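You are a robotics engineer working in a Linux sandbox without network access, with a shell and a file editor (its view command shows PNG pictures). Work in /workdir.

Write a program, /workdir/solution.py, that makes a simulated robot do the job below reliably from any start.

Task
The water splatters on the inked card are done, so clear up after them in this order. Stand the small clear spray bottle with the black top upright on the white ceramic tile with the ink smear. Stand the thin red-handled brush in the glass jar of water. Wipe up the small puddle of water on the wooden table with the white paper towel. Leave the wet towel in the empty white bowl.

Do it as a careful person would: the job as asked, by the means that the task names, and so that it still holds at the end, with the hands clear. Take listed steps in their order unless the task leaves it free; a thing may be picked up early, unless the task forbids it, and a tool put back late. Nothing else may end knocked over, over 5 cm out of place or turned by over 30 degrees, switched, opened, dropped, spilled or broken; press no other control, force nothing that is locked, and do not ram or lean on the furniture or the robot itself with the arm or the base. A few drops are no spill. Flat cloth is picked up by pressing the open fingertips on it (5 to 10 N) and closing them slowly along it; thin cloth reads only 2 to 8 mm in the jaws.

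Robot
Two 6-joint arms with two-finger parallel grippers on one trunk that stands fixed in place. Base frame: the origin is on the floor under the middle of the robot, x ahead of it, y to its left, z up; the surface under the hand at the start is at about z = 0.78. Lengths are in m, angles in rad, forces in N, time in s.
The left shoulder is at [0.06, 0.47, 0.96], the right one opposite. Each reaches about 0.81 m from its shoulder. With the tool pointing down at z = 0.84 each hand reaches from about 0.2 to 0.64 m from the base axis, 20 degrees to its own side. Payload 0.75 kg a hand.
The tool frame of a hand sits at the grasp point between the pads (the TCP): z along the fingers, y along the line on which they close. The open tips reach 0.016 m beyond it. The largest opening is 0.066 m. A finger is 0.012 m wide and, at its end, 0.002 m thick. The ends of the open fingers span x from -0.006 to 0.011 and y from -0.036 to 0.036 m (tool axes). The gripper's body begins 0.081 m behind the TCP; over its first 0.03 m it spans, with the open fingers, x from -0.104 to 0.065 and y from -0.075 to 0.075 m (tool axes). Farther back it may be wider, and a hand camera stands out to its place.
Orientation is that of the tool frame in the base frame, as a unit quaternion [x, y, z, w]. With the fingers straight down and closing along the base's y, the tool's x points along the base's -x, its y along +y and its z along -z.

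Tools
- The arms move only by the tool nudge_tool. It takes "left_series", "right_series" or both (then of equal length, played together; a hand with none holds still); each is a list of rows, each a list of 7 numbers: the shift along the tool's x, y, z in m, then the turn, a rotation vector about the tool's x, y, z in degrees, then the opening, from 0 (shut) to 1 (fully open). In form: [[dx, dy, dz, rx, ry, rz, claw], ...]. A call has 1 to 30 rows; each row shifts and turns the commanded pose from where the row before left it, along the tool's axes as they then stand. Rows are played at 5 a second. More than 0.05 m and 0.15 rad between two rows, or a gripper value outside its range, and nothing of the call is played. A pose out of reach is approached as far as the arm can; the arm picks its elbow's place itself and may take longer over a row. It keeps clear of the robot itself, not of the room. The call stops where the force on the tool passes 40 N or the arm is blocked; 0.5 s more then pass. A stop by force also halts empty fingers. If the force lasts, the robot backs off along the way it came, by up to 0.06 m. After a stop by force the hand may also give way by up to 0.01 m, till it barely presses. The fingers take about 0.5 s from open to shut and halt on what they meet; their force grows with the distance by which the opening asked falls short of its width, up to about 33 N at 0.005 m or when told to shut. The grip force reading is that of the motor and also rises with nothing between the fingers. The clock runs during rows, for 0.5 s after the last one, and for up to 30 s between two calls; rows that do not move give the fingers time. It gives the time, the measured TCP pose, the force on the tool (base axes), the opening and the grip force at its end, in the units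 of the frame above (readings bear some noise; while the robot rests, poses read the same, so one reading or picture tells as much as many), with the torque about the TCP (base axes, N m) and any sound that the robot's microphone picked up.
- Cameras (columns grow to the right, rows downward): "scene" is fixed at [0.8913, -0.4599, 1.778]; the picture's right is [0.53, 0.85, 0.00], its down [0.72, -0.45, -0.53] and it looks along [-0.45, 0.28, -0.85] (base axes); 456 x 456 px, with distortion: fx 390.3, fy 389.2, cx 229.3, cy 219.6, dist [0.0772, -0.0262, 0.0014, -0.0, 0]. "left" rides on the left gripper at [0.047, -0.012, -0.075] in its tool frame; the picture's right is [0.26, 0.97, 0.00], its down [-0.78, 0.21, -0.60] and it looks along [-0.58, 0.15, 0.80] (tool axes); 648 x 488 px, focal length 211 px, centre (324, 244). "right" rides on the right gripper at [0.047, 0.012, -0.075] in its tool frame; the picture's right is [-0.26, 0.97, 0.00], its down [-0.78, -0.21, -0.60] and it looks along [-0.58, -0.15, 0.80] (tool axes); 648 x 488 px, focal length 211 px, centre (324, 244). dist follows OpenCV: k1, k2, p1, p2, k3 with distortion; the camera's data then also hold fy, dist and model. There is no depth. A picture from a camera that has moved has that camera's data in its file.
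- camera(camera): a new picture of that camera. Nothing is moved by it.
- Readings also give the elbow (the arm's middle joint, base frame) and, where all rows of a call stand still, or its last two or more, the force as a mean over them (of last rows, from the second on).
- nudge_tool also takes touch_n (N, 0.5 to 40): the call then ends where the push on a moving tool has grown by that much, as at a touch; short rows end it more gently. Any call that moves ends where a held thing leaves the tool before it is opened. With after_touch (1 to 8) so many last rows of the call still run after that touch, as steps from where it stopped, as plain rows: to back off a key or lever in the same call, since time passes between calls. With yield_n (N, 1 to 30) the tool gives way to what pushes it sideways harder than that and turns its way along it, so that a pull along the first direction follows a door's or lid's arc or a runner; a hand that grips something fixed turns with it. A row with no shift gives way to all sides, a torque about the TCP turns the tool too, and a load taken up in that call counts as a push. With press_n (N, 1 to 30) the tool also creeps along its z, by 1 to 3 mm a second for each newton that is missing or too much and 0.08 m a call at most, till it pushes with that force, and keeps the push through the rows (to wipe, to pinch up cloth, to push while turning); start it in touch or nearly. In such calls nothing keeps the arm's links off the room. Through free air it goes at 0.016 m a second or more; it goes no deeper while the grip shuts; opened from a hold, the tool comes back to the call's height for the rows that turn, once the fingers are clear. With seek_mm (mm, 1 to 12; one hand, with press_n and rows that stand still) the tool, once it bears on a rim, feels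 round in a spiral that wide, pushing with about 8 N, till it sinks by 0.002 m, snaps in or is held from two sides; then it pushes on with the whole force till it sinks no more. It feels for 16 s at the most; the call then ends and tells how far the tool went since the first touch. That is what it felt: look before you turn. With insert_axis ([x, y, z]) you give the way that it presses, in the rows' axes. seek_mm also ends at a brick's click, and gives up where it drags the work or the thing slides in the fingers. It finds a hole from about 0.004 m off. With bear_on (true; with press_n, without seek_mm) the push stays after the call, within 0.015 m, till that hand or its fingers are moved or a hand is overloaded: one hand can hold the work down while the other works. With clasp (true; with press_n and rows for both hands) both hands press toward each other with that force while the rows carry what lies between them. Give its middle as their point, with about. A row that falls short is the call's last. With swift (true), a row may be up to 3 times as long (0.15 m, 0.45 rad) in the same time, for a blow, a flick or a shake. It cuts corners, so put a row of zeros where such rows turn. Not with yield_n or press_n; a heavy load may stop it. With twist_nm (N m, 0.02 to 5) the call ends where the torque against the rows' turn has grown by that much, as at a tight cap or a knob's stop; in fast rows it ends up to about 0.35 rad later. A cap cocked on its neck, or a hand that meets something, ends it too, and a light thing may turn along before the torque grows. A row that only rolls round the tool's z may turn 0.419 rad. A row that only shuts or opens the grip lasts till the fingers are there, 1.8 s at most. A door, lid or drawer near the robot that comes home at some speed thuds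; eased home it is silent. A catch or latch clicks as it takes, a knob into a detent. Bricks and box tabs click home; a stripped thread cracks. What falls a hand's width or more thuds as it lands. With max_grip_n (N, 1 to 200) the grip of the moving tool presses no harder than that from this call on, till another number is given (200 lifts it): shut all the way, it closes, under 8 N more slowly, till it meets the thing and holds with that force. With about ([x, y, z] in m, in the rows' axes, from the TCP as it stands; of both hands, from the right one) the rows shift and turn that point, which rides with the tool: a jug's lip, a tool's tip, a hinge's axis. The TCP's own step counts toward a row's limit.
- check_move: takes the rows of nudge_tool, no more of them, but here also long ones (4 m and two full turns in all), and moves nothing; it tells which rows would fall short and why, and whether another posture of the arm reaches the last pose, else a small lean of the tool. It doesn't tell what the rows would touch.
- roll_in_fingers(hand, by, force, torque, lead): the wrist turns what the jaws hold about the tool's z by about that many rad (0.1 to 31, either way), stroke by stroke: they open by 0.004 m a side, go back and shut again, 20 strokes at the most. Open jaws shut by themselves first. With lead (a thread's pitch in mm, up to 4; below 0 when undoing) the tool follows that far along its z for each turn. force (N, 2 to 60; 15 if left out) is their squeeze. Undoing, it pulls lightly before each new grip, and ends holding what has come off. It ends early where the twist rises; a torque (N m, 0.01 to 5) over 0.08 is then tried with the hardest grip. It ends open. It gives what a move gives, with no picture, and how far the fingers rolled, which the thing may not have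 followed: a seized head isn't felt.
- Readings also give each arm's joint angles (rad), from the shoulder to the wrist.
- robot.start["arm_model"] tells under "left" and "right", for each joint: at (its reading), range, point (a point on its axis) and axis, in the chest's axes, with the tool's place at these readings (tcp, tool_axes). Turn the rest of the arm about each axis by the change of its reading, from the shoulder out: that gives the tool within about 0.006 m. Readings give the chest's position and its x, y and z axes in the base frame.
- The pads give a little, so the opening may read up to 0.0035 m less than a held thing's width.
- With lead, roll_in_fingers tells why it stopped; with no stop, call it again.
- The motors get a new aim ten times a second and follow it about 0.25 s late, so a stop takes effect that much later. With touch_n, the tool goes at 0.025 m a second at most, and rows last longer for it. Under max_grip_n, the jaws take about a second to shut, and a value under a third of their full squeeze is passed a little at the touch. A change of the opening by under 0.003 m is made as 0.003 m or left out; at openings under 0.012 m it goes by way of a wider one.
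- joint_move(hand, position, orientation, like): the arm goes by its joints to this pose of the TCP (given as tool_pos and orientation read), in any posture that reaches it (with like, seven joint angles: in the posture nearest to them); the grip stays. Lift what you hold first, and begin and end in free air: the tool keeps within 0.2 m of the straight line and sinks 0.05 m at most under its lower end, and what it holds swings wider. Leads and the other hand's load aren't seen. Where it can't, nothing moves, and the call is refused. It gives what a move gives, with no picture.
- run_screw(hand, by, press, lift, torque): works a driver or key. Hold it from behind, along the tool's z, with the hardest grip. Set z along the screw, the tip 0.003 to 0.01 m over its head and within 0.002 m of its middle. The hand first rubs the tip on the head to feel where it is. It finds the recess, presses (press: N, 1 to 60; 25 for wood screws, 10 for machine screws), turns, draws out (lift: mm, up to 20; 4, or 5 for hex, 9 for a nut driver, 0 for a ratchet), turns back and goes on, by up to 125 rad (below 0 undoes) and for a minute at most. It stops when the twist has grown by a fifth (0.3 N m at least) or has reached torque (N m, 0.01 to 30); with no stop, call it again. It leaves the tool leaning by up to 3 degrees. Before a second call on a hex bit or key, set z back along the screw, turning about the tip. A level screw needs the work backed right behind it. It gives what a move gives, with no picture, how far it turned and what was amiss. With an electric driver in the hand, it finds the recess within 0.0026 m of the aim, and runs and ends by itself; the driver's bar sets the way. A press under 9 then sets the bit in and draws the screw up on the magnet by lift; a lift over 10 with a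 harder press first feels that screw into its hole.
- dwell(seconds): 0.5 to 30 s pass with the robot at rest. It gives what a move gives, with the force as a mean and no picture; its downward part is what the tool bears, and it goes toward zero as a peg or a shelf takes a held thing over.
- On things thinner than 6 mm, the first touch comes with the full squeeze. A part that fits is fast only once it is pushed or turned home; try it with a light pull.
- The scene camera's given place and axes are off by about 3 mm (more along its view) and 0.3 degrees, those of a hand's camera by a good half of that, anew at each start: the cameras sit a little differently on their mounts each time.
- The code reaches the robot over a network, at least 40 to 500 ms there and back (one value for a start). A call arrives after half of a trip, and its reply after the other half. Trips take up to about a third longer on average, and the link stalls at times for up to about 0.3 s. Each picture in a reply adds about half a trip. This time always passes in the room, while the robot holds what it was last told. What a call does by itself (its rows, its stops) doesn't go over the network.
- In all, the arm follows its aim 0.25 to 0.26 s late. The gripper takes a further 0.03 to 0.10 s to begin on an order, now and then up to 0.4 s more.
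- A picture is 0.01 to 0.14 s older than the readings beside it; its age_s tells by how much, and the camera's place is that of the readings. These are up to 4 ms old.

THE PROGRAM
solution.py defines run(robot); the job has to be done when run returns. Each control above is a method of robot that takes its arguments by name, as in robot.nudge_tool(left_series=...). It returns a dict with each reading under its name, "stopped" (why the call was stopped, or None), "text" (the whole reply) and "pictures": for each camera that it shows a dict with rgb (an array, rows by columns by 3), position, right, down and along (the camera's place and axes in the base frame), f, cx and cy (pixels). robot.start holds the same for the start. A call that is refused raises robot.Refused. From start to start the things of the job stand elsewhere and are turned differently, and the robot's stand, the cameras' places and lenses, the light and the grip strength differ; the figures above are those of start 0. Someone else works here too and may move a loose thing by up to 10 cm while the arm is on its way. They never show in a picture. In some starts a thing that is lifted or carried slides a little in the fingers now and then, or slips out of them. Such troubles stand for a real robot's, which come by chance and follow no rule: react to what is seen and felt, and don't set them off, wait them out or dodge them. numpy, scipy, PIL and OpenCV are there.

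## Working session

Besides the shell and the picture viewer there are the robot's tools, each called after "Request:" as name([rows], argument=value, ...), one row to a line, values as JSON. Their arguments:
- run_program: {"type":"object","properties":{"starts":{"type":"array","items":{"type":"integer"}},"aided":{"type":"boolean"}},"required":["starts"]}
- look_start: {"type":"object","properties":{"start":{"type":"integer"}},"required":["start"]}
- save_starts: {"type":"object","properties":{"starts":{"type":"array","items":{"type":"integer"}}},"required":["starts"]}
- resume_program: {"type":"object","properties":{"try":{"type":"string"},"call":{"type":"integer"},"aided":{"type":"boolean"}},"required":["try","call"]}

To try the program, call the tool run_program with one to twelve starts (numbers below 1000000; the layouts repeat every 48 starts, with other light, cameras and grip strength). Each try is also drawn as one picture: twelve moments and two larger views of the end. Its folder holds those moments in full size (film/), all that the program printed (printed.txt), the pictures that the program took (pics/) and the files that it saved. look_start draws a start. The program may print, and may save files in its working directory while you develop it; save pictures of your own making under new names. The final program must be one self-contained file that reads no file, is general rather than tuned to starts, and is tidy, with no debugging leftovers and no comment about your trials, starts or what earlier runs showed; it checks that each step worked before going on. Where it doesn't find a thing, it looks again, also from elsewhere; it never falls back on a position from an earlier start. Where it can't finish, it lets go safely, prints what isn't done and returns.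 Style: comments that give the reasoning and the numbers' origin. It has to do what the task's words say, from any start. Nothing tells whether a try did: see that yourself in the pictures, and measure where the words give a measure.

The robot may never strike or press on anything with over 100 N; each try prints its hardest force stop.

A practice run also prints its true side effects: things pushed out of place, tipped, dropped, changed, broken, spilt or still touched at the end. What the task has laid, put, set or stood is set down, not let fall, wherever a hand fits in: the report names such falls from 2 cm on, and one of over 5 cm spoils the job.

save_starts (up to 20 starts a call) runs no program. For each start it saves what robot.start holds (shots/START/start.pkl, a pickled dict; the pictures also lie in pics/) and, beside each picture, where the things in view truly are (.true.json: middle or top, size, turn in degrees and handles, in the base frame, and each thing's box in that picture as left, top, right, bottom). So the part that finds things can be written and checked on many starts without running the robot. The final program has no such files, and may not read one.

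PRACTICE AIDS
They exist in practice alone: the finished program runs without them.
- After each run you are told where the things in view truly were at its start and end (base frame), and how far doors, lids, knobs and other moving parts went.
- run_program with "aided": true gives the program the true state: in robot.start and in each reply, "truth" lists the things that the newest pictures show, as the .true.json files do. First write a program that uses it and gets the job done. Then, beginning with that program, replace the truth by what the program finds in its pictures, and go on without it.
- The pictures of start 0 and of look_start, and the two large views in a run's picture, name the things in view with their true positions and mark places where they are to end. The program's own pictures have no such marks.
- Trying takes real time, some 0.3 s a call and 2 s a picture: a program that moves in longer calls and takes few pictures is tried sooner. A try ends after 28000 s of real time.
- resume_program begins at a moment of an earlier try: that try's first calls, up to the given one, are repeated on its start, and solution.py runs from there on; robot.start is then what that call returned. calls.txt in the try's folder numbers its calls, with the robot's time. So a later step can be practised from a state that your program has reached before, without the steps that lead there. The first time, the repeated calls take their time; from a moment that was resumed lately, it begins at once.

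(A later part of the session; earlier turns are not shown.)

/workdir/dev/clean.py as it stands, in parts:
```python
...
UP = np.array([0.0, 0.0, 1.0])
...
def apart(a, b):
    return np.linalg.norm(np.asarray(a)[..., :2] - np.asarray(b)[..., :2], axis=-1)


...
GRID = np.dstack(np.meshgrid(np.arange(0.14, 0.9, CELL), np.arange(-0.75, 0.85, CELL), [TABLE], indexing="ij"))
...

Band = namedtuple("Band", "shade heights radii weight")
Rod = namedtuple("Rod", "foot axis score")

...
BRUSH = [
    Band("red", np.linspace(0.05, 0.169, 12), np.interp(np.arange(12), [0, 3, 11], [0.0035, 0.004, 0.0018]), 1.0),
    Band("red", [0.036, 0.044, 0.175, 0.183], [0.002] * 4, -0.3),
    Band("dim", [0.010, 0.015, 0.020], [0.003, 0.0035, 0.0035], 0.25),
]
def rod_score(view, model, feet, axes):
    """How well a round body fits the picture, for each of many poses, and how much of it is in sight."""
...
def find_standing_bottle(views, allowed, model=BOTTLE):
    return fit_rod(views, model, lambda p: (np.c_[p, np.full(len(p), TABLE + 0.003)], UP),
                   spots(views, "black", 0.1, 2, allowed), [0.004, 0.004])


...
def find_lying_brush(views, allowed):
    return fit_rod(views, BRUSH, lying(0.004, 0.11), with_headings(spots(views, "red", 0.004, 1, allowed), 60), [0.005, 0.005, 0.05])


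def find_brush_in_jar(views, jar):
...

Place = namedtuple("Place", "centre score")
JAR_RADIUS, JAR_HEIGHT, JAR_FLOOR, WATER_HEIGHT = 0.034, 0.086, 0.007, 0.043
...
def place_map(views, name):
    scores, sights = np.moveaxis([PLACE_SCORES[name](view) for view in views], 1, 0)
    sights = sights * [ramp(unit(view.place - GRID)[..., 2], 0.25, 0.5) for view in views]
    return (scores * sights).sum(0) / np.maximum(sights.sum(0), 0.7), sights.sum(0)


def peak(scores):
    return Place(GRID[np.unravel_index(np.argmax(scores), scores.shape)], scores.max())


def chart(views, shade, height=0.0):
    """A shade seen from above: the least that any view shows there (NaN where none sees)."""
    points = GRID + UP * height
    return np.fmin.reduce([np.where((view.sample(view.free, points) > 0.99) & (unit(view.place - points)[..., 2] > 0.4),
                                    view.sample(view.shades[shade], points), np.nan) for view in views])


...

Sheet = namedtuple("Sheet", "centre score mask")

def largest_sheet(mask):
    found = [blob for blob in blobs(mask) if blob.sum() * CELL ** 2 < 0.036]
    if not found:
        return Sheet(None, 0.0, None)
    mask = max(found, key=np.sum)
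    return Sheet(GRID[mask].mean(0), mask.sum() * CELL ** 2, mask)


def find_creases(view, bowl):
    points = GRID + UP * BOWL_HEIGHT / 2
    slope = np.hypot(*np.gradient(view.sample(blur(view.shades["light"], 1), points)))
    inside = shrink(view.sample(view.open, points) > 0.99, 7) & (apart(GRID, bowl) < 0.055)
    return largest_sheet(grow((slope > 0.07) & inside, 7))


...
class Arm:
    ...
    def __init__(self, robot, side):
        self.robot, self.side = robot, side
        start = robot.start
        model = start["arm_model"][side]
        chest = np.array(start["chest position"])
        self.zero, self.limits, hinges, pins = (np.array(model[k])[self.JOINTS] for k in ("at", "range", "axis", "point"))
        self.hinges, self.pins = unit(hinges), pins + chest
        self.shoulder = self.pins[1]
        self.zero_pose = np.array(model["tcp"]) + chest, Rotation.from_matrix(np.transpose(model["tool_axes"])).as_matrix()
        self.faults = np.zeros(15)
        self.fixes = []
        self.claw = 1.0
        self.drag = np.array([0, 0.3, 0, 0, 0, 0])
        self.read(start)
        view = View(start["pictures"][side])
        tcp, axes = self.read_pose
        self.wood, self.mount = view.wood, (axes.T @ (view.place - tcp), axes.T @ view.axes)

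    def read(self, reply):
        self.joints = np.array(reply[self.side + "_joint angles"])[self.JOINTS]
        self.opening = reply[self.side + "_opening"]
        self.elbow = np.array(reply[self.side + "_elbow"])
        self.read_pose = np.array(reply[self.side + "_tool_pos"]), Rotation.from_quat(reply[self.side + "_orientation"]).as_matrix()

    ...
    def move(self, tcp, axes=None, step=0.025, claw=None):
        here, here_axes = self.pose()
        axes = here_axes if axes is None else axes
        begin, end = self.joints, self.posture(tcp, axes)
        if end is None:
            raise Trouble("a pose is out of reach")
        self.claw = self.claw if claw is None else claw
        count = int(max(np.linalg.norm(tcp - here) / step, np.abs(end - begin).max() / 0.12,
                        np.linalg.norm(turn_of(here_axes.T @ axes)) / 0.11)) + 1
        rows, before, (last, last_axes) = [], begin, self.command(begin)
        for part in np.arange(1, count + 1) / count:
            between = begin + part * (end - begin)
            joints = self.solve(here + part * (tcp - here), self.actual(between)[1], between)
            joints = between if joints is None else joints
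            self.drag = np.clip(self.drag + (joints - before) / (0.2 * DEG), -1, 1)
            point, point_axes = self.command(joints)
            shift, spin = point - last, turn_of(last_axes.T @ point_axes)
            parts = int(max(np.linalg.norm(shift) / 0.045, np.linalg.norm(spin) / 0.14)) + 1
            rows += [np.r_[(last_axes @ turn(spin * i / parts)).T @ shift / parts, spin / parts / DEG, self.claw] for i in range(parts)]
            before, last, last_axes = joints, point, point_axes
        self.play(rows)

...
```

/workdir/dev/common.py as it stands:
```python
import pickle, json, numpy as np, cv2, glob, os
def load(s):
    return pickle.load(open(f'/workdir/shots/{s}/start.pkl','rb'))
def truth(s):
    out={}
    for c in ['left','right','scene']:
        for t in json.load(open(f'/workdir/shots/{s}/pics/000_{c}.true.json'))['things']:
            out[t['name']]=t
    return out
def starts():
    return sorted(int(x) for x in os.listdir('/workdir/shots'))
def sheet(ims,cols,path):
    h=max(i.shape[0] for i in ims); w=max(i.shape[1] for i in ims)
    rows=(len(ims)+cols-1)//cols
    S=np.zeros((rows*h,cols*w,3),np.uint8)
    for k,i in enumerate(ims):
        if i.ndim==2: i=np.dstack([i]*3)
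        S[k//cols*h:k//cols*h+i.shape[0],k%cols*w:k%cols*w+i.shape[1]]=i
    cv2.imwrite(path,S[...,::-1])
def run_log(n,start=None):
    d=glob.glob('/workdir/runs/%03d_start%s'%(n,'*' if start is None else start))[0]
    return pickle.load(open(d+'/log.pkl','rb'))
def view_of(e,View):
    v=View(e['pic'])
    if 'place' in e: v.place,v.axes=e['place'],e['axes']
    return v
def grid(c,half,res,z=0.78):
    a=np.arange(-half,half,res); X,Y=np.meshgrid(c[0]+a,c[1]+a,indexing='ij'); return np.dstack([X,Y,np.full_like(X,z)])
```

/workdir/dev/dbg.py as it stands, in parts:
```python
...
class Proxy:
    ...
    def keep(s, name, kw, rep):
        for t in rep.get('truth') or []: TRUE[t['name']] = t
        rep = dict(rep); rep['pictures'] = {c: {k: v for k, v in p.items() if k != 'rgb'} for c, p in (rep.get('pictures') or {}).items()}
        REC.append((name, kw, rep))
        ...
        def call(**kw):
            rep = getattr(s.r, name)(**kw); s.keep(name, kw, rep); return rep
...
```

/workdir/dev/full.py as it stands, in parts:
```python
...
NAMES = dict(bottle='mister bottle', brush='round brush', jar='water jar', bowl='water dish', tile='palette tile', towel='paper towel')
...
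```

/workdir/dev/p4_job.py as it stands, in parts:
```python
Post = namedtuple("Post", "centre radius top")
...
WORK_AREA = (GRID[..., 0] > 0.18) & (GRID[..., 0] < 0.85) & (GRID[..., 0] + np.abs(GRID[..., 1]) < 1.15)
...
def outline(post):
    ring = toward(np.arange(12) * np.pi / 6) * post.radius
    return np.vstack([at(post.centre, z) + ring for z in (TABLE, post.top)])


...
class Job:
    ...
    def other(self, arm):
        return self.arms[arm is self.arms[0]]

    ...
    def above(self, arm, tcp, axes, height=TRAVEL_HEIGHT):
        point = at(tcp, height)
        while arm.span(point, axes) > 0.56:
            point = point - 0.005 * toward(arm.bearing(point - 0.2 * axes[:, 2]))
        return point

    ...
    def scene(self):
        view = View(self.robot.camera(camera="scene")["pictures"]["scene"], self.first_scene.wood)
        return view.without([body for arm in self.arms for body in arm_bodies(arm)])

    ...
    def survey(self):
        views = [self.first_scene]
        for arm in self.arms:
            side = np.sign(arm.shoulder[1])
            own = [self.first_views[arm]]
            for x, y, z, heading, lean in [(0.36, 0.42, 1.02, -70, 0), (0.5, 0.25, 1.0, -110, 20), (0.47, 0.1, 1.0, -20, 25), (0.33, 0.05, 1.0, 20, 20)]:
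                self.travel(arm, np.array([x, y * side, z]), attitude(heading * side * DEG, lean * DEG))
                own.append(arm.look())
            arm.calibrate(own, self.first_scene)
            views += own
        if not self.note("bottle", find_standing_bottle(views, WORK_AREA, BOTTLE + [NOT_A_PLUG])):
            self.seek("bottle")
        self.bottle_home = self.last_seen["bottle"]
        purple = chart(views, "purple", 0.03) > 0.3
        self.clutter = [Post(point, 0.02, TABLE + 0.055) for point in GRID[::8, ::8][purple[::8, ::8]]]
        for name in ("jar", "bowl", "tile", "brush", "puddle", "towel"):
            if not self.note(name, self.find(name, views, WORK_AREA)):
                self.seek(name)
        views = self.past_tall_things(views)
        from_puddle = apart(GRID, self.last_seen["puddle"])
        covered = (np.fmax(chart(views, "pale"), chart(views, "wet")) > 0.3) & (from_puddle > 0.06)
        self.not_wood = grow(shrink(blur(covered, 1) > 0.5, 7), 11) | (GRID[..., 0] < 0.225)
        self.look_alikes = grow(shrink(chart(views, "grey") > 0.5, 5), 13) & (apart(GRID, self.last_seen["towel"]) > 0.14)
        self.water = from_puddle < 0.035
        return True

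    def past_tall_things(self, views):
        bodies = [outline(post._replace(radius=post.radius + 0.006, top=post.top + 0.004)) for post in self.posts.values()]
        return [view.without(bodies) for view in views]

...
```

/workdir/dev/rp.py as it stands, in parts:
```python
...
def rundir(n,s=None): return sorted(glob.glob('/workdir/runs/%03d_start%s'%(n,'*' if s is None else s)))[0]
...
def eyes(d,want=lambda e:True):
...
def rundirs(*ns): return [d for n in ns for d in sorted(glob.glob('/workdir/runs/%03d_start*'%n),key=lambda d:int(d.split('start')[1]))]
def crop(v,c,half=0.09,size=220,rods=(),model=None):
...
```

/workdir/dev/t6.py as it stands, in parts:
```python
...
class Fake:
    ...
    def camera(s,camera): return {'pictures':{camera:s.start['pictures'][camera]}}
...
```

View /workdir/dev/a.png

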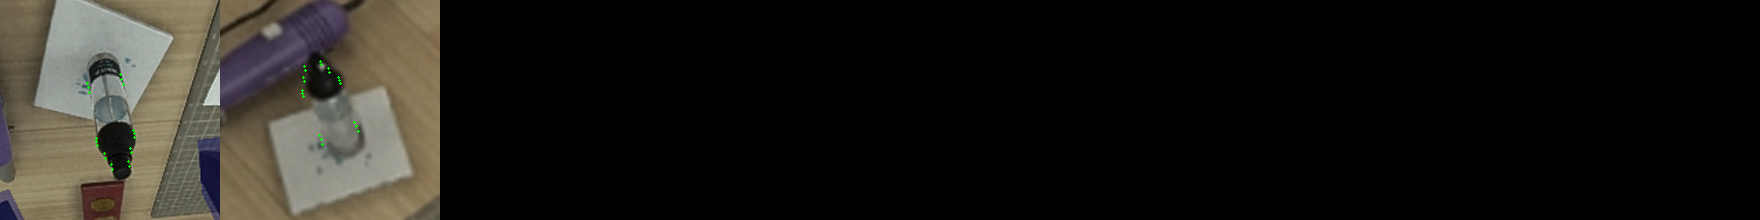

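```bash
cd /workdir/dev && cat > m2.py <<'E'
from rp import *
A=[];J=[];JT=[];B=[];T=[];BR=[]
for d in rundirs(15,16):
    for e in eyes(d,lambda e:e['kind']=='over' and 'towel' in e['seen'] and not e['load']):
        p=e['args'][0]; vs=e['views']; al=WORK_AREA&(apart(GRID,p)<0.2); tag=d[-11:].replace('_start',':')+'#%d'%e['idx']
        t=lambda n: np.array(e['true'][NAMES[n]]['centre'])
        A.append((round(float(find_standing_bottle(vs[:1],al&(apart(GRID,t('bottle'))>0.06)).score),2),tag))
        for n,L,r in (('jar',J,0.05),('bowl',B,0.06),('tile',T,0.06)):
            m=place_map(vs,n)[0]; L.append((round(float((m*al*(apart(GRID,t(n))>r)).max()),2),tag))
            if n=='jar' and apart(p,t(n))<0.13: JT.append((round(float((m*(apart(GRID,t(n))<0.025)).max()),2),tag))
        if t('brush')[2]>0.82: BR.append((round(float(find_lying_brush(vs,al).score),2),tag))
for n,L in (('bottle',A),('jar',J),('bowl',B),('tile',T),('lying brush',BR)): print(n,sorted(L)[::-1][:6])
print('jar true',sorted(JT)[:10],sorted(JT)[len(JT)//2])
E
time python m2.py
```

```text
bottle [(0.87, '016:11#67'), (0.84, '015:11#101'), (0.82, '016:44#53'), (0.82, '016:30#54'), (0.81, '016:11#54'), (0.79, '016:32#103')]
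jar [(0.6, '016:37#56'), (0.47, '016:41#165'), (0.46, '016:32#21'), (0.45, '016:40#54'), (0.45, '016:33#155'), (0.42, '015:20#111')]
bowl [(0.4, '016:40#100'), (0.38, '016:44#21'), (0.37, '016:39#101'), (0.37, '016:33#92'), (0.36, '016:44#94'), (0.36, '016:44#50')]
tile [(0.39, '016:39#118'), (0.34, '016:11#147'), (0.34, '016:11#144'), (0.34, '015:20#129'), (0.33, '016:41#119'), (0.32, '015:22#115')]
lying brush [(0.9, '015:18#98'), (0.79, '015:18#95'), (0.79, '015:18#116'), (0.6, '015:21#87'), (0.54, '015:19#116'), (0.53, '015:19#96')]
jar true [(0.49, '015:11#136'), (0.49, '015:11#21'), (0.49, '015:11#34'), (0.49, '015:11#49'), (0.49, '015:11#62'), (0.49, '015:11#75'), (0.49, '015:11#88'), (0.49, '015:24#90'), (0.49, '016:41#96'), (0.5, '015:17#132')] (0.53, '016:31#91')
real	3m18.182s
user	3m20.589s
sys	0m3.446s
```

```bash
cd /workdir/dev && cat > m3.py <<'E'
from rp import *
ims=[]
for n,s,i in [(15,18,98),(15,18,95),(15,21,87),(16,37,56),(16,41,165)]:
    for e in eyes(rundir(n,s),lambda e:e['views'][-1][0]==i):
        p=e['args'][0]; vs=e['views']; al=WORK_AREA&(apart(GRID,p)<0.2); t=lambda n: np.array(e['true'][NAMES[n]]['centre'])
        if n==15:
            a=find_lying_brush(vs,al); b=find_brush_in_jar(vs,e['seen']['jar']); print(s,i,'lying %.2f in jar %.2f'%(a.score,b.score),[np.round(rod_score(v,BRUSH,a.foot[None],a.axis[None]),2).ravel() for v in vs])
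            ims+=[crop(v,a.foot+0.09*a.axis,0.12,220,[a,b],BRUSH) for v in vs]
        else:
            q=peak(place_map(vs,'jar')[0]*al*(apart(GRID,t('jar'))>0.05)); print(s,i,q,t('jar')); ims+=[crop(v,q.centre+0.04*UP,0.12,220) for v in vs]
sheet(ims,6,'a.png')
E
python m3.py
```

```text
18 98 lying 0.90 in jar 0.88 [array([-0.,  0.]), array([0.9, 1. ])]
18 95 lying 0.79 in jar 1.18 [array([0.  , 0.17]), array([0.92, 1.  ])]
21 87 lying 0.60 in jar 0.89 [array([0.  , 0.08]), array([0.65, 1.  ])]
37 56 Place(centre=array([ 0.458, -0.165,  0.78 ]), score=np.float64(0.5970045328140259)) [ 0.43  -0.219  0.823]
41 165 Place(centre=array([0.365, 0.345, 0.78 ]), score=np.float64(0.4702552855014801)) [ 0.488 -0.274  0.823]
```

View /workdir/dev/a.png

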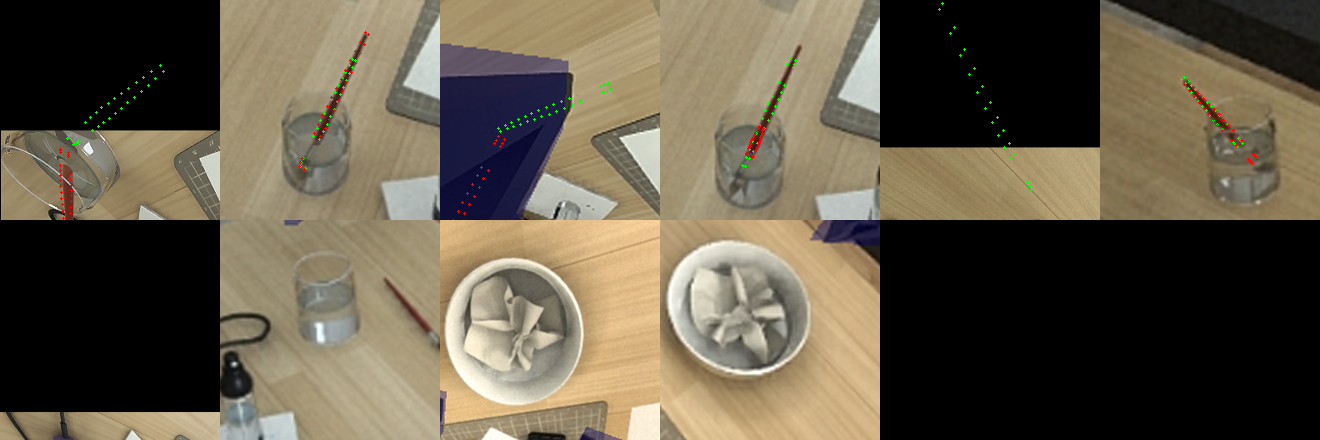

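```bash
cd /workdir/dev && python - <<'E'
import glob,re
import numpy as np
S={}
for d in sorted(glob.glob('../runs/01[5-8]_start*')):
    for l in open(d+'/printed.txt'):
        m=re.search(r'still (\w+) ([-\d.]+) ([-\d.]+) sight ([\d.]+) \[(.*)\]',l)
        if m: S.setdefault(m[1],[]).append((float(m[2]),float(m[3]),float(m[4]),int(np.hypot(*map(float,m[5].split()[:2]))),d[8:].replace('_start',':')))
for k,v in S.items():
    print(k,len(v),'ratio',sorted(v,key=lambda x:x[0]/max(x[1],1e-3))[:7]); print('   low',sorted([x for x in v if x[2]>0.6])[:5]); print('   far',sorted(v,key=lambda x:-x[3])[:5])
E
```

```text
tile 145 ratio [(0.3, 0.4, 1.9, 15, '015:18'), (0.71, 0.72, 1.93, 10, '015:17'), (0.77, 0.78, 2.24, 11, '016:44'), (0.77, 0.78, 2.32, 11, '016:44'), (0.87, 0.87, 1.82, 0, '015:11'), (0.87, 0.87, 1.86, 2, '015:11'), (0.87, 0.87, 1.82, 0, '015:11')]
   low [(0.22, 0.22, 1.73, 8, '015:17'), (0.3, 0.4, 1.9, 15, '015:18'), (0.47, 0.47, 1.95, 5, '016:37'), (0.5, 0.5, 1.86, 5, '018:38'), (0.54, 0.54, 1.78, 2, '016:44')]
   far [(0.3, 0.4, 1.9, 15, '015:18'), (0.77, 0.78, 2.24, 11, '016:44'), (0.77, 0.78, 2.32, 11, '016:44'), (0.71, 0.72, 1.93, 10, '015:17'), (0.61, 0.61, 1.92, 10, '016:33')]
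jar 120 ratio [(0.38, 0.42, 2.0, 15, '016:39'), (0.46, 0.5, 2.0, 12, '016:39'), (0.46, 0.5, 1.52, 42, '017:28'), (0.46, 0.49, 1.99, 65, '015:11'), (0.5, 0.52, 2.0, 12, '016:39'), (0.5, 0.52, 1.41, 42, '017:28'), (0.55, 0.56, 1.0, 55, '016:11')]
   low [(0.35, 0.35, 2.0, 3, '016:31'), (0.38, 0.42, 2.0, 15, '016:39'), (0.46, 0.46, 1.36, 0, '016:32'), (0.46, 0.46, 2.0, 3, '016:11'), (0.46, 0.46, 2.0, 3, '016:31')]
   far [(0.46, 0.49, 1.99, 65, '015:11'), (0.55, 0.56, 1.0, 55, '016:11'), (0.56, 0.56, 1.0, 55, '016:11'), (0.46, 0.5, 1.52, 42, '017:28'), (0.5, 0.52, 1.41, 42, '017:28')]
bowl 66 ratio [(0.4, 0.43, 2.73, 13, '016:33'), (0.53, 0.53, 2.7, 3, '015:11'), (0.47, 0.47, 2.12, 3, '015:11'), (0.74, 0.74, 1.95, 5, '015:11'), (0.59, 0.59, 2.76, 7, '015:17'), (0.53, 0.53, 2.37, 7, '015:17'), (0.76, 0.76, 2.0, 3, '015:17')]
   low [(0.4, 0.43, 2.73, 13, '016:33'), (0.42, 0.42, 2.48, 3, '016:40'), (0.44, 0.44, 1.49, 5, '015:24'), (0.44, 0.44, 1.56, 3, '016:40'), (0.45, 0.45, 2.18, 3, '016:11')]
   far [(0.4, 0.43, 2.73, 13, '016:33'), (0.52, 0.52, 1.87, 10, '016:41'), (0.59, 0.59, 2.76, 7, '015:17'), (0.53, 0.53, 2.37, 7, '015:17'), (0.61, 0.61, 2.82, 7, '016:44')]
```

```bash
cd /workdir/dev && cat > m4.py <<'E'
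from rp import *
out=[]
for d in rundirs(15,16,17):
    for e in eyes(d,lambda e:e['kind']=='over' and 'towel' in e['seen'] and not e['load'] and e['masks'] and apart(e['args'][0],e['seen']['bowl'])<0.16 and apart(e['args'][0],e['seen']['puddle'])>0.03):
        p=e['args'][0]; vs=e['views']; al=WORK_AREA&(apart(GRID,p)<0.2)
        j=Job.__new__(Job); j.posts={k:Post(*v) for k,v in e['posts'].items()}
        o=largest_sheet((chart(j.past_tall_things(vs),"grey",0.012)>0.7)&al&~e['masks']['look_alikes']); c=find_creases(vs[0],e['seen']['bowl'])
        out.append('%s out %.0f in %.0f'%(d[-11:].replace('_start',':'),o.score*1e4,c.score*1e4))
print(' | '.join(out))
E
python m4.py
```

```text
015:11 out 0 in 100 | 015:17 out 0 in 68 | 015:18 out 0 in 92 | 015:19 out 0 in 85 | 015:20 out 0 in 75 | 015:21 out 0 in 72 | 015:22 out 0 in 99 | 015:24 out 0 in 90 | 016:11 out 0 in 72 | 016:29 out 0 in 82 | 016:30 out 0 in 92 | 016:31 out 0 in 81 | 016:32 out 0 in 84 | 016:33 out 0 in 95 | 016:34 out 0 in 99 | 016:37 out 0 in 100 | 016:39 out 0 in 78 | 016:40 out 0 in 78 | 016:41 out 0 in 84 | 016:44 out 0 in 88 | 017:25 out 76 in 0 | 017:25 out 74 in 0 | 017:25 out 0 in 88 | 017:27 out 0 in 94 | 017:28 out 0 in 68
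```

```bash
cd /workdir/dev && mkdir -p old4 && cp p?_*.py dbg.py old4/ && cat > p1_base.py <<'E'
"""Clear up after splattering a card: bottle onto the tile, brush into the jar, puddle wiped, towel into the bowl.

Three ideas carry the program:
- The fixed scene camera defines the working frame. The arms' readings are some degrees off, so each hand camera is
  matched against the scene picture by way of the table top, and a model of that arm's faults is fitted to the matches.
- There is no depth, but the things' sizes are known. A thing is found by laying its outline into the pictures at many
  trial poses and keeping the pose that fits best.
- Each step begins by looking whether its result is there, and acts only if it is not. Repeating a step therefore both
  checks it and makes good a thing that was moved, missed or dropped.

Units are m, rad, N and s. The robot's sizes are from its description, those of the things are measured off pictures.
"""
import contextlib
import copy
import itertools
from collections import namedtuple

import cv2
import numpy as np
from scipy import ndimage
from scipy.spatial.transform import Rotation

DEG = np.pi / 180
UP = np.array([0.0, 0.0, 1.0])
TABLE = 0.78
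FULL_OPENING = 0.066
WRIST = 0.2  # from the wrist's joints to the TCP

BOTTLE_RADIUS = 0.0165
JAR_RADIUS, JAR_HEIGHT, JAR_FLOOR, WATER_HEIGHT = 0.034, 0.086, 0.007, 0.043
BOWL_RADIUS, BOWL_HEIGHT = 0.077, 0.046
TILE_HALF, TILE_HEIGHT = 0.055, 0.007

# The table top as a map, with cells of about one pixel of the scene camera. Its rows run along the wood's grain.
CELL = 0.0025
GRID = np.dstack(np.meshgrid(np.arange(0.14, 0.9, CELL), np.arange(-0.75, 0.85, CELL), [TABLE], indexing="ij"))
# From the robot's stand out to a little beyond the arms' reach.
WORK_AREA = (GRID[..., 0] > 0.18) & (GRID[..., 0] < 0.85) & (GRID[..., 0] + np.abs(GRID[..., 1]) < 1.15)


class Trouble(Exception):
    """A step did not go as planned."""


# ---------------------------------------------------------------------------------------------------------------------
# Geometry and image helpers

def turn(vector):
    return Rotation.from_rotvec(vector).as_matrix()


def turn_of(matrix):
    return Rotation.from_matrix(matrix).as_rotvec()


def attitude(heading, lean):
    """Tool axes (as columns) with the jaws level and the fingers leaning from straight down toward heading."""
    return turn(UP * heading) @ turn([0, -lean, 0]) @ np.diag([-1.0, 1, -1])


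def at(xy, z):
    return np.array([xy[0], xy[1], z])


def toward(heading):
    return np.stack([np.cos(heading), np.sin(heading), np.zeros_like(heading)], -1)


def heading_of(vector):
    return np.arctan2(vector[1], vector[0])


def apart(a, b):
    """Distance as seen from above."""
    return np.linalg.norm(np.asarray(a)[..., :2] - np.asarray(b)[..., :2], axis=-1)


def unit(vectors):
    return vectors / np.maximum(np.linalg.norm(vectors, axis=-1, keepdims=True), 1e-9)


def box(xs, ys, zs):
    return list(itertools.product(xs, ys, zs))


def ramp(values, zero, one):
    """A soft threshold that goes from 0 to 1 between the two given values."""
    return np.clip((values - zero) / (one - zero), 0, 1)


def blur(image, sigma):
    return cv2.GaussianBlur(np.asarray(image, np.float32), (0, 0), sigma)


def disc(size):
    return cv2.getStructuringElement(cv2.MORPH_ELLIPSE, (size, size))


def grow(mask, size):
    return cv2.dilate(mask.astype(np.uint8), disc(size)) > 0


def shrink(mask, size):
    return cv2.erode(mask.astype(np.uint8), disc(size)) > 0


# ---------------------------------------------------------------------------------------------------------------------
# Pictures

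def log_colour(rgb):
    """Brightness, red over blue and red over green as logarithms, so that exposure and colour cast are mere offsets."""
    r, g, b = np.moveaxis(np.log(rgb.astype(np.float32) + 12), -1, 0)  # the 12 keeps grain in the dark from counting
    return np.dstack([(r + g + b) / 3, r - b, r - g])


class View:
    """A picture with the place and the lens of its camera.

    open: 1 where no known body blocks the sight.
    free: 1 where, besides, nothing large and dark lies (the robot is black).
    shades: maps of how each pixel differs from the bare wood, which makes them independent of light and camera.
    """

    def __init__(self, picture, wood=None):
        self.rgb = picture["rgb"]
        self.place = np.array(picture["position"], float)
        self.axes = Rotation.from_matrix(np.transpose([picture[k] for k in ("right", "down", "along")])).as_matrix()
        self.focal = np.array([picture["f"], picture.get("fy", picture["f"])])
        self.centre = np.array([picture["cx"], picture["cy"]], float)
        self.dist = np.array(picture.get("dist", np.zeros(5)), float)
        value = blur(self.rgb.max(2), 1)
        self.dark = value < 0.4 * np.percentile(value, 85)
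        self.open = np.ones(value.shape, np.float32)
        self.free = (~grow(shrink(self.dark, 7), 13)).astype(np.float32)

        colour = log_colour(blur(self.rgb, 0.7))
        if wood is None:
            strip = GRID[32:136:4, 120:500:4]  # x 0.22 to 0.48, y -0.45 to 0.5: mostly bare table
            wood = np.median(self.sample(colour, strip)[self.sample(self.free, strip) > 0.99], 0)
        self.wood = wood
        light, warm, pink = np.moveaxis(colour - wood, -1, 0)
        # Neutral grey lies at warm -0.33 and pink -0.12 from this wood. So pale is 0 for wood and 1 for grey or white,
        # and off_grey is the distance from the line between them, toward red and purple.
        pale = -(warm + pink) / 0.45
        off_grey = pink - 0.36 * warm
        # The exposure follows what is in view, so brightness is referred to the wood of this very picture.
        like_wood = (np.abs(pale) < 0.2) & ~self.dark
        light = light - (np.percentile(light[like_wood], 60) if like_wood.any() else 0)
        slope = np.sqrt(np.hypot(*np.gradient(light)) ** 2 + 0.15 * np.hypot(*np.gradient(pale)) ** 2)
        # Each ramp spans the gap between the colour that is meant and its nearest neighbour on this table.
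        self.shades = {
            "light": light,
            "pale": pale,
            "edge": blur(slope / (blur(slope, 3) + 0.015), 0.8) / 2,  # levelled, so that faint edges count too
            "wet": pale - 1.3 * light,  # water makes the wood greyer and darker; glare makes it greyer and brighter
            "white": ramp(pale, 0.55, 0.8) * ramp(pale, 1.55, 1.35) * ramp(light, -0.15, 0.05),
            "grey": ramp(pale, 0.55, 0.8) * ramp(light, -0.9, -0.7),  # white things, also wet or in shadow
            "blue": ramp(pale, 1.35, 1.7) * ramp(light, -0.6, -0.4),
            "black": ramp(light, -0.45, -1.0) * ramp(np.abs(off_grey), 0.25, 0.12),
            "dim": ramp(light, -0.15, -0.6) * ramp(off_grey, 0.25, 0.12),
            "red": ramp(off_grey, 0.04, 0.25) * ramp(warm, -0.2, 0.0),
            "purple": ramp(off_grey, 0.15, 0.25) * ramp(warm, -0.3, -0.45),
        }

    def project(self, points):
        """Pixels of points, by OpenCV's lens model; points behind the camera land far outside the picture."""
        local = (points - self.place) @ self.axes
        depth = np.maximum(local[..., 2], 1e-3)
        x, y = local[..., 0] / depth, local[..., 1] / depth
        k1, k2, p1, p2, k3 = self.dist
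        r2 = np.minimum(x * x + y * y, 1.2)  # far beyond the corners the polynomial would fold back into the picture
        gain = 1 + r2 * (k1 + r2 * (k2 + r2 * k3))
        pixels = np.stack([x * gain + 2 * p1 * x * y + p2 * (r2 + 2 * x * x),
                           y * gain + p1 * (r2 + 2 * y * y) + 2 * p2 * x * y], -1) * self.focal + self.centre
        return np.where(local[..., 2:] > 1e-3, np.clip(pixels, -1e4, 1e4), -1e4).astype(np.float32)

    def rays(self, pixels):
        """Lines of sight of a hand camera, which has no distortion."""
        flat = (pixels - self.centre) / self.focal
        return np.concatenate([flat, np.ones_like(flat[..., :1])], -1) @ self.axes.T

    def sample(self, image, points):
        """What an image of this view shows at points; 0 outside the picture."""
        return cv2.remap(np.asarray(image, np.float32), self.project(points), None, cv2.INTER_LINEAR)

    def without(self, bodies):
        """This view with convex bodies, given by their corners, masked out."""
        view = copy.copy(self)
        view.open = self.open.copy()
        for corners in bodies:
            ahead = corners[(corners - self.place) @ self.axes[:, 2] > 0.002]
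            if len(ahead):
                cv2.fillConvexPoly(view.open, cv2.convexHull(self.project(ahead).astype(np.int32)), 0)
        view.free = self.free * view.open
        return view

    def moved(self, change):
        """This view with its camera shifted by change[:3] and turned by change[3:]."""
        view = copy.copy(self)
        view.place, view.axes = self.place + change[:3], turn(change[3:]) @ self.axes
        return view


def align(view, scene, doubt):
    """Find where a hand camera really is, by making its picture of the table top agree with the scene camera's.

    doubt is the covariance of the camera's supposed pose. Returns the change of pose, its covariance and the
    correlation of the two pictures in the end.
    """
    scale = 3  # brings the hand's picture down to about the scene camera's sharpness on the table
    height, width = np.array(view.rgb.shape[:2]) // scale

    def reduced(image):
        whole = np.asarray(image, np.float32)[:height * scale, :width * scale]
        return cv2.resize(whole, (width, height), interpolation=cv2.INTER_AREA)

    def detail(image, mask, sigma):
        """A band-pass, as shading and glare differ between the cameras; the fainter colour channels are boosted."""
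        fine, coarse = (blur(image * mask[..., None], s) / (blur(mask, s)[..., None] + 1e-4)
                        for s in (sigma, 4 * sigma))
        return (fine - coarse) * [1, 1.5, 2]

    seen, known = log_colour(reduced(view.rgb)), log_colour(scene.rgb)
    free = reduced(view.free) > 0.99
    scene_free = ~grow(shrink(scene.dark, 3), 7)
    pixels = np.dstack(np.meshgrid(np.arange(width), np.arange(height))) * scale + (scale - 1) / 2
    change, prior = np.zeros(6), np.linalg.inv(doubt)
    # Gauss-Newton from coarse to fine. A reduced pixel is 0.8 degrees, so a blur of 5 catches an error of 6 degrees.
    levels = [5] * 6 + [3] * 6 if np.trace(doubt[3:, 3:]) > (2 * DEG) ** 2 else [2.5] * 3
    for sigma in levels + [1.5] * 5 + [1] * 7:
        trial = view.moved(change)
        rays = trial.rays(pixels)
        points = trial.place + rays * ((TABLE - trial.place[2]) / np.minimum(rays[..., 2:], -1e-3))
        on_table = (unit(rays)[..., 2] < -0.15) & (points[..., 0] > 0.2) & (points[..., 0] < 0.98)
        mask = free & on_table & (scene.sample(scene_free, points) > 0.99)
        inner = shrink(mask, 3)
        if inner.sum() < 1500:  # 4 % of the picture: too little to go by
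            return change, doubt, 0.0
        a, b = detail(seen, mask, sigma), detail(scene.sample(known, points), mask, sigma)
        down, right = (g[inner][..., None] for g in np.gradient((a + b) / 2, axis=(0, 1)))
        offsets = points[inner] - trial.place
        local = offsets @ trial.axes
        du, dv = (view.focal[i] / scale * (trial.axes[:, i] - trial.axes[:, 2] * local[:, [i]] / local[:, 2:])
                  / local[:, 2:] for i in (0, 1))
        slope = right * du[:, None] + down * dv[:, None]
        jacobian = np.concatenate([slope, np.cross(offsets[:, None], slope)], 2)
        # Tall things never agree, so each region counts by how well it fits. The blur makes 4 pi sigma^2 pixels one.
        misfit = blur(((a - b) ** 2).sum(2) * mask, 2 * sigma)[inner] / blur(mask, 2 * sigma)[inner]
        weighted = (jacobian / ((misfit + 0.02 ** 2) * 12 * sigma ** 2)[:, None, None]).reshape(-1, 6)
        information = weighted.T @ jacobian.reshape(-1, 6) + prior
        # Noise in the gradients makes the steps fall short, hence the factor.
        change = change + 1.3 * np.linalg.solve(information, weighted.T @ (a - b)[inner].ravel() - prior @ change)
    a, b = np.tanh(a[inner] / 0.15).ravel(), np.tanh(b[inner] / 0.15).ravel()  # a few hard edges must not decide
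    return change, np.linalg.inv(information), a @ b / np.sqrt((a @ a) * (b @ b))


E
cat > p2_find.py <<'E'
# ---------------------------------------------------------------------------------------------------------------------
# Finding the bottle and the brush. Both are rods: round bodies with a foot and an axis.

Rod = namedtuple("Rod", "foot axis score")
# A stretch of a rod, by heights above the foot and radii. A weight below 0 says that it must not have that shade.
Band = namedtuple("Band", "shade heights radii weight")

BOTTLE = [
    Band("black", [0.090, 0.094, 0.098, 0.109, 0.114, 0.122, 0.127],
         [0.0165, 0.0165, 0.016, 0.011, 0.011, 0.007, 0.007], 1.0),  # collar, neck and button
    Band("black", [0.017, 0.024, 0.031], [BOTTLE_RADIUS] * 3, 0.3),  # the label, which does not go all round
    Band("black", [0.058, 0.066, 0.074, 0.082], [BOTTLE_RADIUS] * 4, -0.4),  # the clear body
    Band("black", [0.135, 0.14, 0.15], [0.007] * 3, -0.3),  # the air above the button
]
# The hand that holds the bottle sees little of its top, so there the outline of the clear body counts most.
HELD_BOTTLE = [BOTTLE[0]._replace(weight=0.4), Band("edge", np.linspace(0.005, 0.06, 14), [0.016] * 14, 1.0)]
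# A black plug has much the shape of the bottle's top, but it sits on a wide, white socket strip.
NOT_A_PLUG = Band("grey", [0.03, 0.045, 0.06, 0.075], [0.042] * 4, -0.4)
BRUSH = [  # its foot is the tip of the bristles
    Band("red", np.linspace(0.05, 0.169, 12), np.interp(np.arange(12), [0, 3, 11], [0.0035, 0.004, 0.0018]), 1.0),
    Band("red", [0.036, 0.044, 0.175, 0.183], [0.002] * 4, -0.3),  # the ferrule, and the air beyond the handle
    Band("dim", [0.010, 0.015, 0.020], [0.003, 0.0035, 0.0035], 0.25),  # the bristles, which tell the ends apart
]


def rod_score(view, model, feet, axes):
    """For each of many poses: how well a rod fits the picture (about 1 at best), and how much of it is in sight."""
    def mean(shade, points):
        points = np.stack(points, 1).reshape(len(feet), -1, 3)
        seen = view.sample(view.open, points).mean(1)
        return view.sample(shade, points).mean(1) / np.maximum(seen, 0.3), seen  # a mere glimpse counts for less

    score, sight = 0.0, []
    for band in model:
        centres = feet[:, None] + axes[:, None] * np.asarray(band.heights)[:, None]
        rays = centres - view.place
        side = unit(np.cross(axes[:, None], rays))
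        front = np.cross(axes[:, None], side)
        radius = np.asarray(band.radii)[:, None]
        shade = view.shades[band.shade] * view.open
        if band.weight < 0:
            # Seen along the axis the bands hide each other, so only a view from the side can object.
            sideways = ramp(-(unit(rays) * front).sum(-1).mean(1), 0.2, 0.6)
            flanks = [centres + 0.7 * radius * (front + sign * side) for sign in (1, -1)]
            score = score + band.weight * sideways * mean(shade, flanks)[0]
            continue
        # The outline lies where the lines of sight graze the body, a little toward the camera.
        slant = np.clip(radius / np.maximum(-(rays * front).sum(-1, keepdims=True), 1e-6), 0, 0.9)
        edges = [(slant * front + sign * np.sqrt(1 - slant ** 2) * side)[:, :, None] for sign in (1, -1)]
        if band.shade == "edge":
            score = score + band.weight * mean(shade, [centres + edge[:, :, 0] * radius for edge in edges])[0]
            continue
        # Compare inside with outside, from 1.5 pixels (the lens's blur) off the outline.
        steps = 1.5 * np.linalg.norm(rays, axis=-1, keepdims=True) / view.focal[0] + radius * [0, 0.3, 0.7]
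        (inside, seen), (outside, _) = (mean(shade, [centres[:, :, None] + edge * radii[..., None] for edge in edges])
                                        for radii in (np.maximum(radius - steps, 0), radius + steps))
        score = score + band.weight * (inside - outside)
        sight.append(seen)
    return score, sight[0]


def fit_rod(views, model, pose_of, guesses, spread):
    """The pose that fits all views best: the best of the guesses, refined by the cross-entropy method.

    pose_of turns rows of parameters into feet and axes; spread is how far apart the guesses lie.
    """
    def scores(trials):
        feet, axes = np.broadcast_arrays(*pose_of(trials))
        score, sight = np.moveaxis([rod_score(view, model, feet, axes) for view in views], 1, 0)
        return (score * sight).sum(0) / np.maximum(sight.sum(0), 0.7)

    if len(guesses) == 0:
        return Rod(np.zeros(3), UP, -1.0)
    chance = np.random.default_rng(0)
    guesses = chance.permutation(guesses)[:24000]  # this bounds the time, and the batches bound the memory
    batches = np.array_split(guesses, len(guesses) // 3000 + 1)
    best = guesses[np.argmax(np.concatenate([scores(batch) for batch in batches]))]
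    scatter = np.diag(np.square(spread))
    for _ in range(9):
        trials = np.vstack([best, chance.multivariate_normal(best, scatter, 300)])
        values = scores(trials)
        leaders = trials[np.argsort(-values)[:25]]
        best, scatter = leaders[0], 1.3 * np.cov(leaders.T)
    foot, axis = np.broadcast_arrays(*pose_of(leaders.mean(0)[None]))
    return Rod(foot[0], axis[0], values.max())


def spots(views, shade, height, stride, allowed):
    """Places over which some view shows a shade at that height: the only ones worth a guess."""
    points = GRID[::stride, ::stride] + UP * height
    hits = sum(view.sample(view.shades[shade] * view.open, points) > 0.35 for view in views)
    return points[(hits > 0) & allowed[::stride, ::stride]][:, :2]


def with_headings(places, count):
    return np.c_[np.repeat(places, count, 0), np.tile(np.arange(count) * 2 * np.pi / count, len(places))]


def lying(radius, middle):
    """Poses of a lying rod, from the place of the point at middle from its foot, and its heading."""
    return lambda p: (np.c_[p[:, :2], np.full(len(p), TABLE + radius)] - middle * toward(p[:, 2]), toward(p[:, 2]))


def find_standing_bottle(views, allowed, model=BOTTLE):
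    level = TABLE + 0.003  # between the table and the tile's top
    return fit_rod(views, model, lambda p: (np.c_[p, np.full(len(p), level)], UP),
                   spots(views, "black", 0.1, 2, allowed), [0.004, 0.004])


def find_lying_bottle(views, allowed):
    guesses = with_headings(spots(views, "black", BOTTLE_RADIUS, 3, allowed), 16)
    return fit_rod(views, BOTTLE + [NOT_A_PLUG], lying(BOTTLE_RADIUS, 0.1), guesses, [0.005, 0.005, 0.2])


def find_lying_brush(views, allowed):
    guesses = with_headings(spots(views, "red", 0.004, 1, allowed), 60)
    return fit_rod(views, BRUSH, lying(0.004, 0.11), guesses, [0.005, 0.005, 0.05])


def find_brush_in_jar(views, jar):
    """The brush with its tip anywhere on the jar's floor and its handle anywhere in the jar's mouth."""
    def pose_of(p):
        p = np.clip(p, -JAR_RADIUS - 0.002, JAR_RADIUS + 0.002)
        foot, rim = (np.c_[jar[:2] + part, np.full(len(p), TABLE + z)]
                     for part, z in ((p[:, :2], JAR_FLOOR), (p[:, 2:], JAR_HEIGHT)))
        return foot, unit(rim - foot)

    guesses = np.random.default_rng(0).uniform(-JAR_RADIUS, JAR_RADIUS, (12000, 4))
    return fit_rod(views, BRUSH, pose_of, guesses, [0.004] * 4)


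def refind_rod(views, model, rod, shifts, hinge, pivot):
    """A rod near a known pose: moved by up to about each of the shifts, and turned by up to about hinge at pivot."""
    def pose_of(p):
        p = np.clip(p, -1.3, 1.3)
        rotations = turn(p[:, :1] * hinge)
        return pivot + rotations @ (rod.foot - pivot) + p[:, 1:] @ shifts, rotations @ rod.axis

    guesses = np.random.default_rng(0).uniform(-1, 1, (2000, 1 + len(shifts)))
    return fit_rod(views, model, pose_of, guesses, np.full(1 + len(shifts), 0.25))


# ---------------------------------------------------------------------------------------------------------------------
# Finding the jar, the bowl, the tile and the puddle. For every cell of the table as the thing's middle, each score
# function tells how well a view fits (about 1 at best) and how much of the thing that view would see.

Place = namedtuple("Place", "centre score")


def stencil(radius):
    """The offsets of the cells round a cell, as complex numbers."""
    steps = np.arange(-int(radius / CELL) - 1, int(radius / CELL) + 2) * CELL
    return steps[:, None] + 1j * steps[None, :]


def ring_mean(view, image, inner, outer, height):
    """The mean of an image over a level ring round each cell, and the share of that ring that is in sight."""
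    ring = (np.abs(stencil(outer)) >= inner) & (np.abs(stencil(outer)) <= outer)
    total, seen = (cv2.filter2D(view.sample(layer, GRID + UP * height), -1, (ring / ring.sum()).astype(np.float32),
                                borderType=cv2.BORDER_CONSTANT) for layer in (image * view.free, view.free))
    return total / np.maximum(seen, 0.3), seen


def rim_score(view, radius, height):
    """How well edges follow a level circle. A rim may be bright or dark: squaring the gradient drops its sign."""
    points = GRID + UP * height
    seen = shrink(view.sample(view.free, points) > 0.99, 3)
    slope = np.dot(np.dstack(np.gradient(view.sample(view.shades["light"], points))), [1, 1j])
    grain = seen * slope ** 2 / (blur(np.abs(slope) ** 2, 1) + 0.02 ** 2)  # 0.02 is the pictures' noise
    offsets = stencil(radius + 2 * CELL)
    ring = ramp(np.abs(np.abs(offsets) - radius), 2 * CELL, 0.5 * CELL)
    kernel = ring / ring.sum() * np.exp(2j * np.angle(offsets))
    return sum(cv2.filter2D(part(grain).astype(np.float32), -1, part(kernel).astype(np.float32))
               for part in (np.real, np.imag))


def jar_score(view):
    """A greyish disc of water, with the circles of the mouth, the water line and the base one above the other."""
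    shades = view.shades
    glassy = (ramp(shades["pale"], 0.1, 0.35) * ramp(shades["light"], -0.8, -0.55)
              * (1 - shades["purple"]) * (1 - shades["blue"]))
    inside, sight = ring_mean(view, glassy, 0, JAR_RADIUS, WATER_HEIGHT)
    outside = ring_mean(view, glassy, JAR_RADIUS, JAR_RADIUS + 0.015, WATER_HEIGHT)[0]
    mouth, water, base = (rim_score(view, *rim) for rim in ((0.033, JAR_HEIGHT), (0.031, WATER_HEIGHT), (0.032, 0.003)))
    return (inside - outside + (mouth + (water + base) / 2)) / 2, sight


def bowl_score(view):
    """A white disc with a rim."""
    inside, sight = ring_mean(view, view.shades["grey"], 0, BOWL_RADIUS, BOWL_HEIGHT)
    outside = ring_mean(view, view.shades["grey"], BOWL_RADIUS, BOWL_RADIUS + 0.015, BOWL_HEIGHT)[0]
    return (inside - outside + rim_score(view, BOWL_RADIUS, BOWL_HEIGHT)) / 2, sight


def tile_score(view):
    """A white patch with blue ink in its middle. Without the ink, which the bottle may hide, it scores half."""
    glaze = view.shades["grey"] * ramp(view.shades["light"], -0.5, -0.3)
    inside, sight = ring_mean(view, glaze, 0, TILE_HALF, TILE_HEIGHT)
    outside = ring_mean(view, glaze, 1.15 * TILE_HALF, 1.5 * TILE_HALF, TILE_HEIGHT)[0]
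    smear = ring_mean(view, view.shades["blue"], 0, 0.03, TILE_HEIGHT)[0]
    border = ring_mean(view, view.shades["white"], 0.035, 0.05, TILE_HEIGHT)[0]
    return (inside - outside) * ramp(smear, -0.04, 0.04) * ramp(border, 0.2, 0.6), sight


def puddle_score(view):
    """A wet patch some 6 cm across with plain wood all round, and not as dark as a solid thing would be."""
    wet = np.clip(view.shades["wet"], -0.3, 0.45)  # water reads about 0.35
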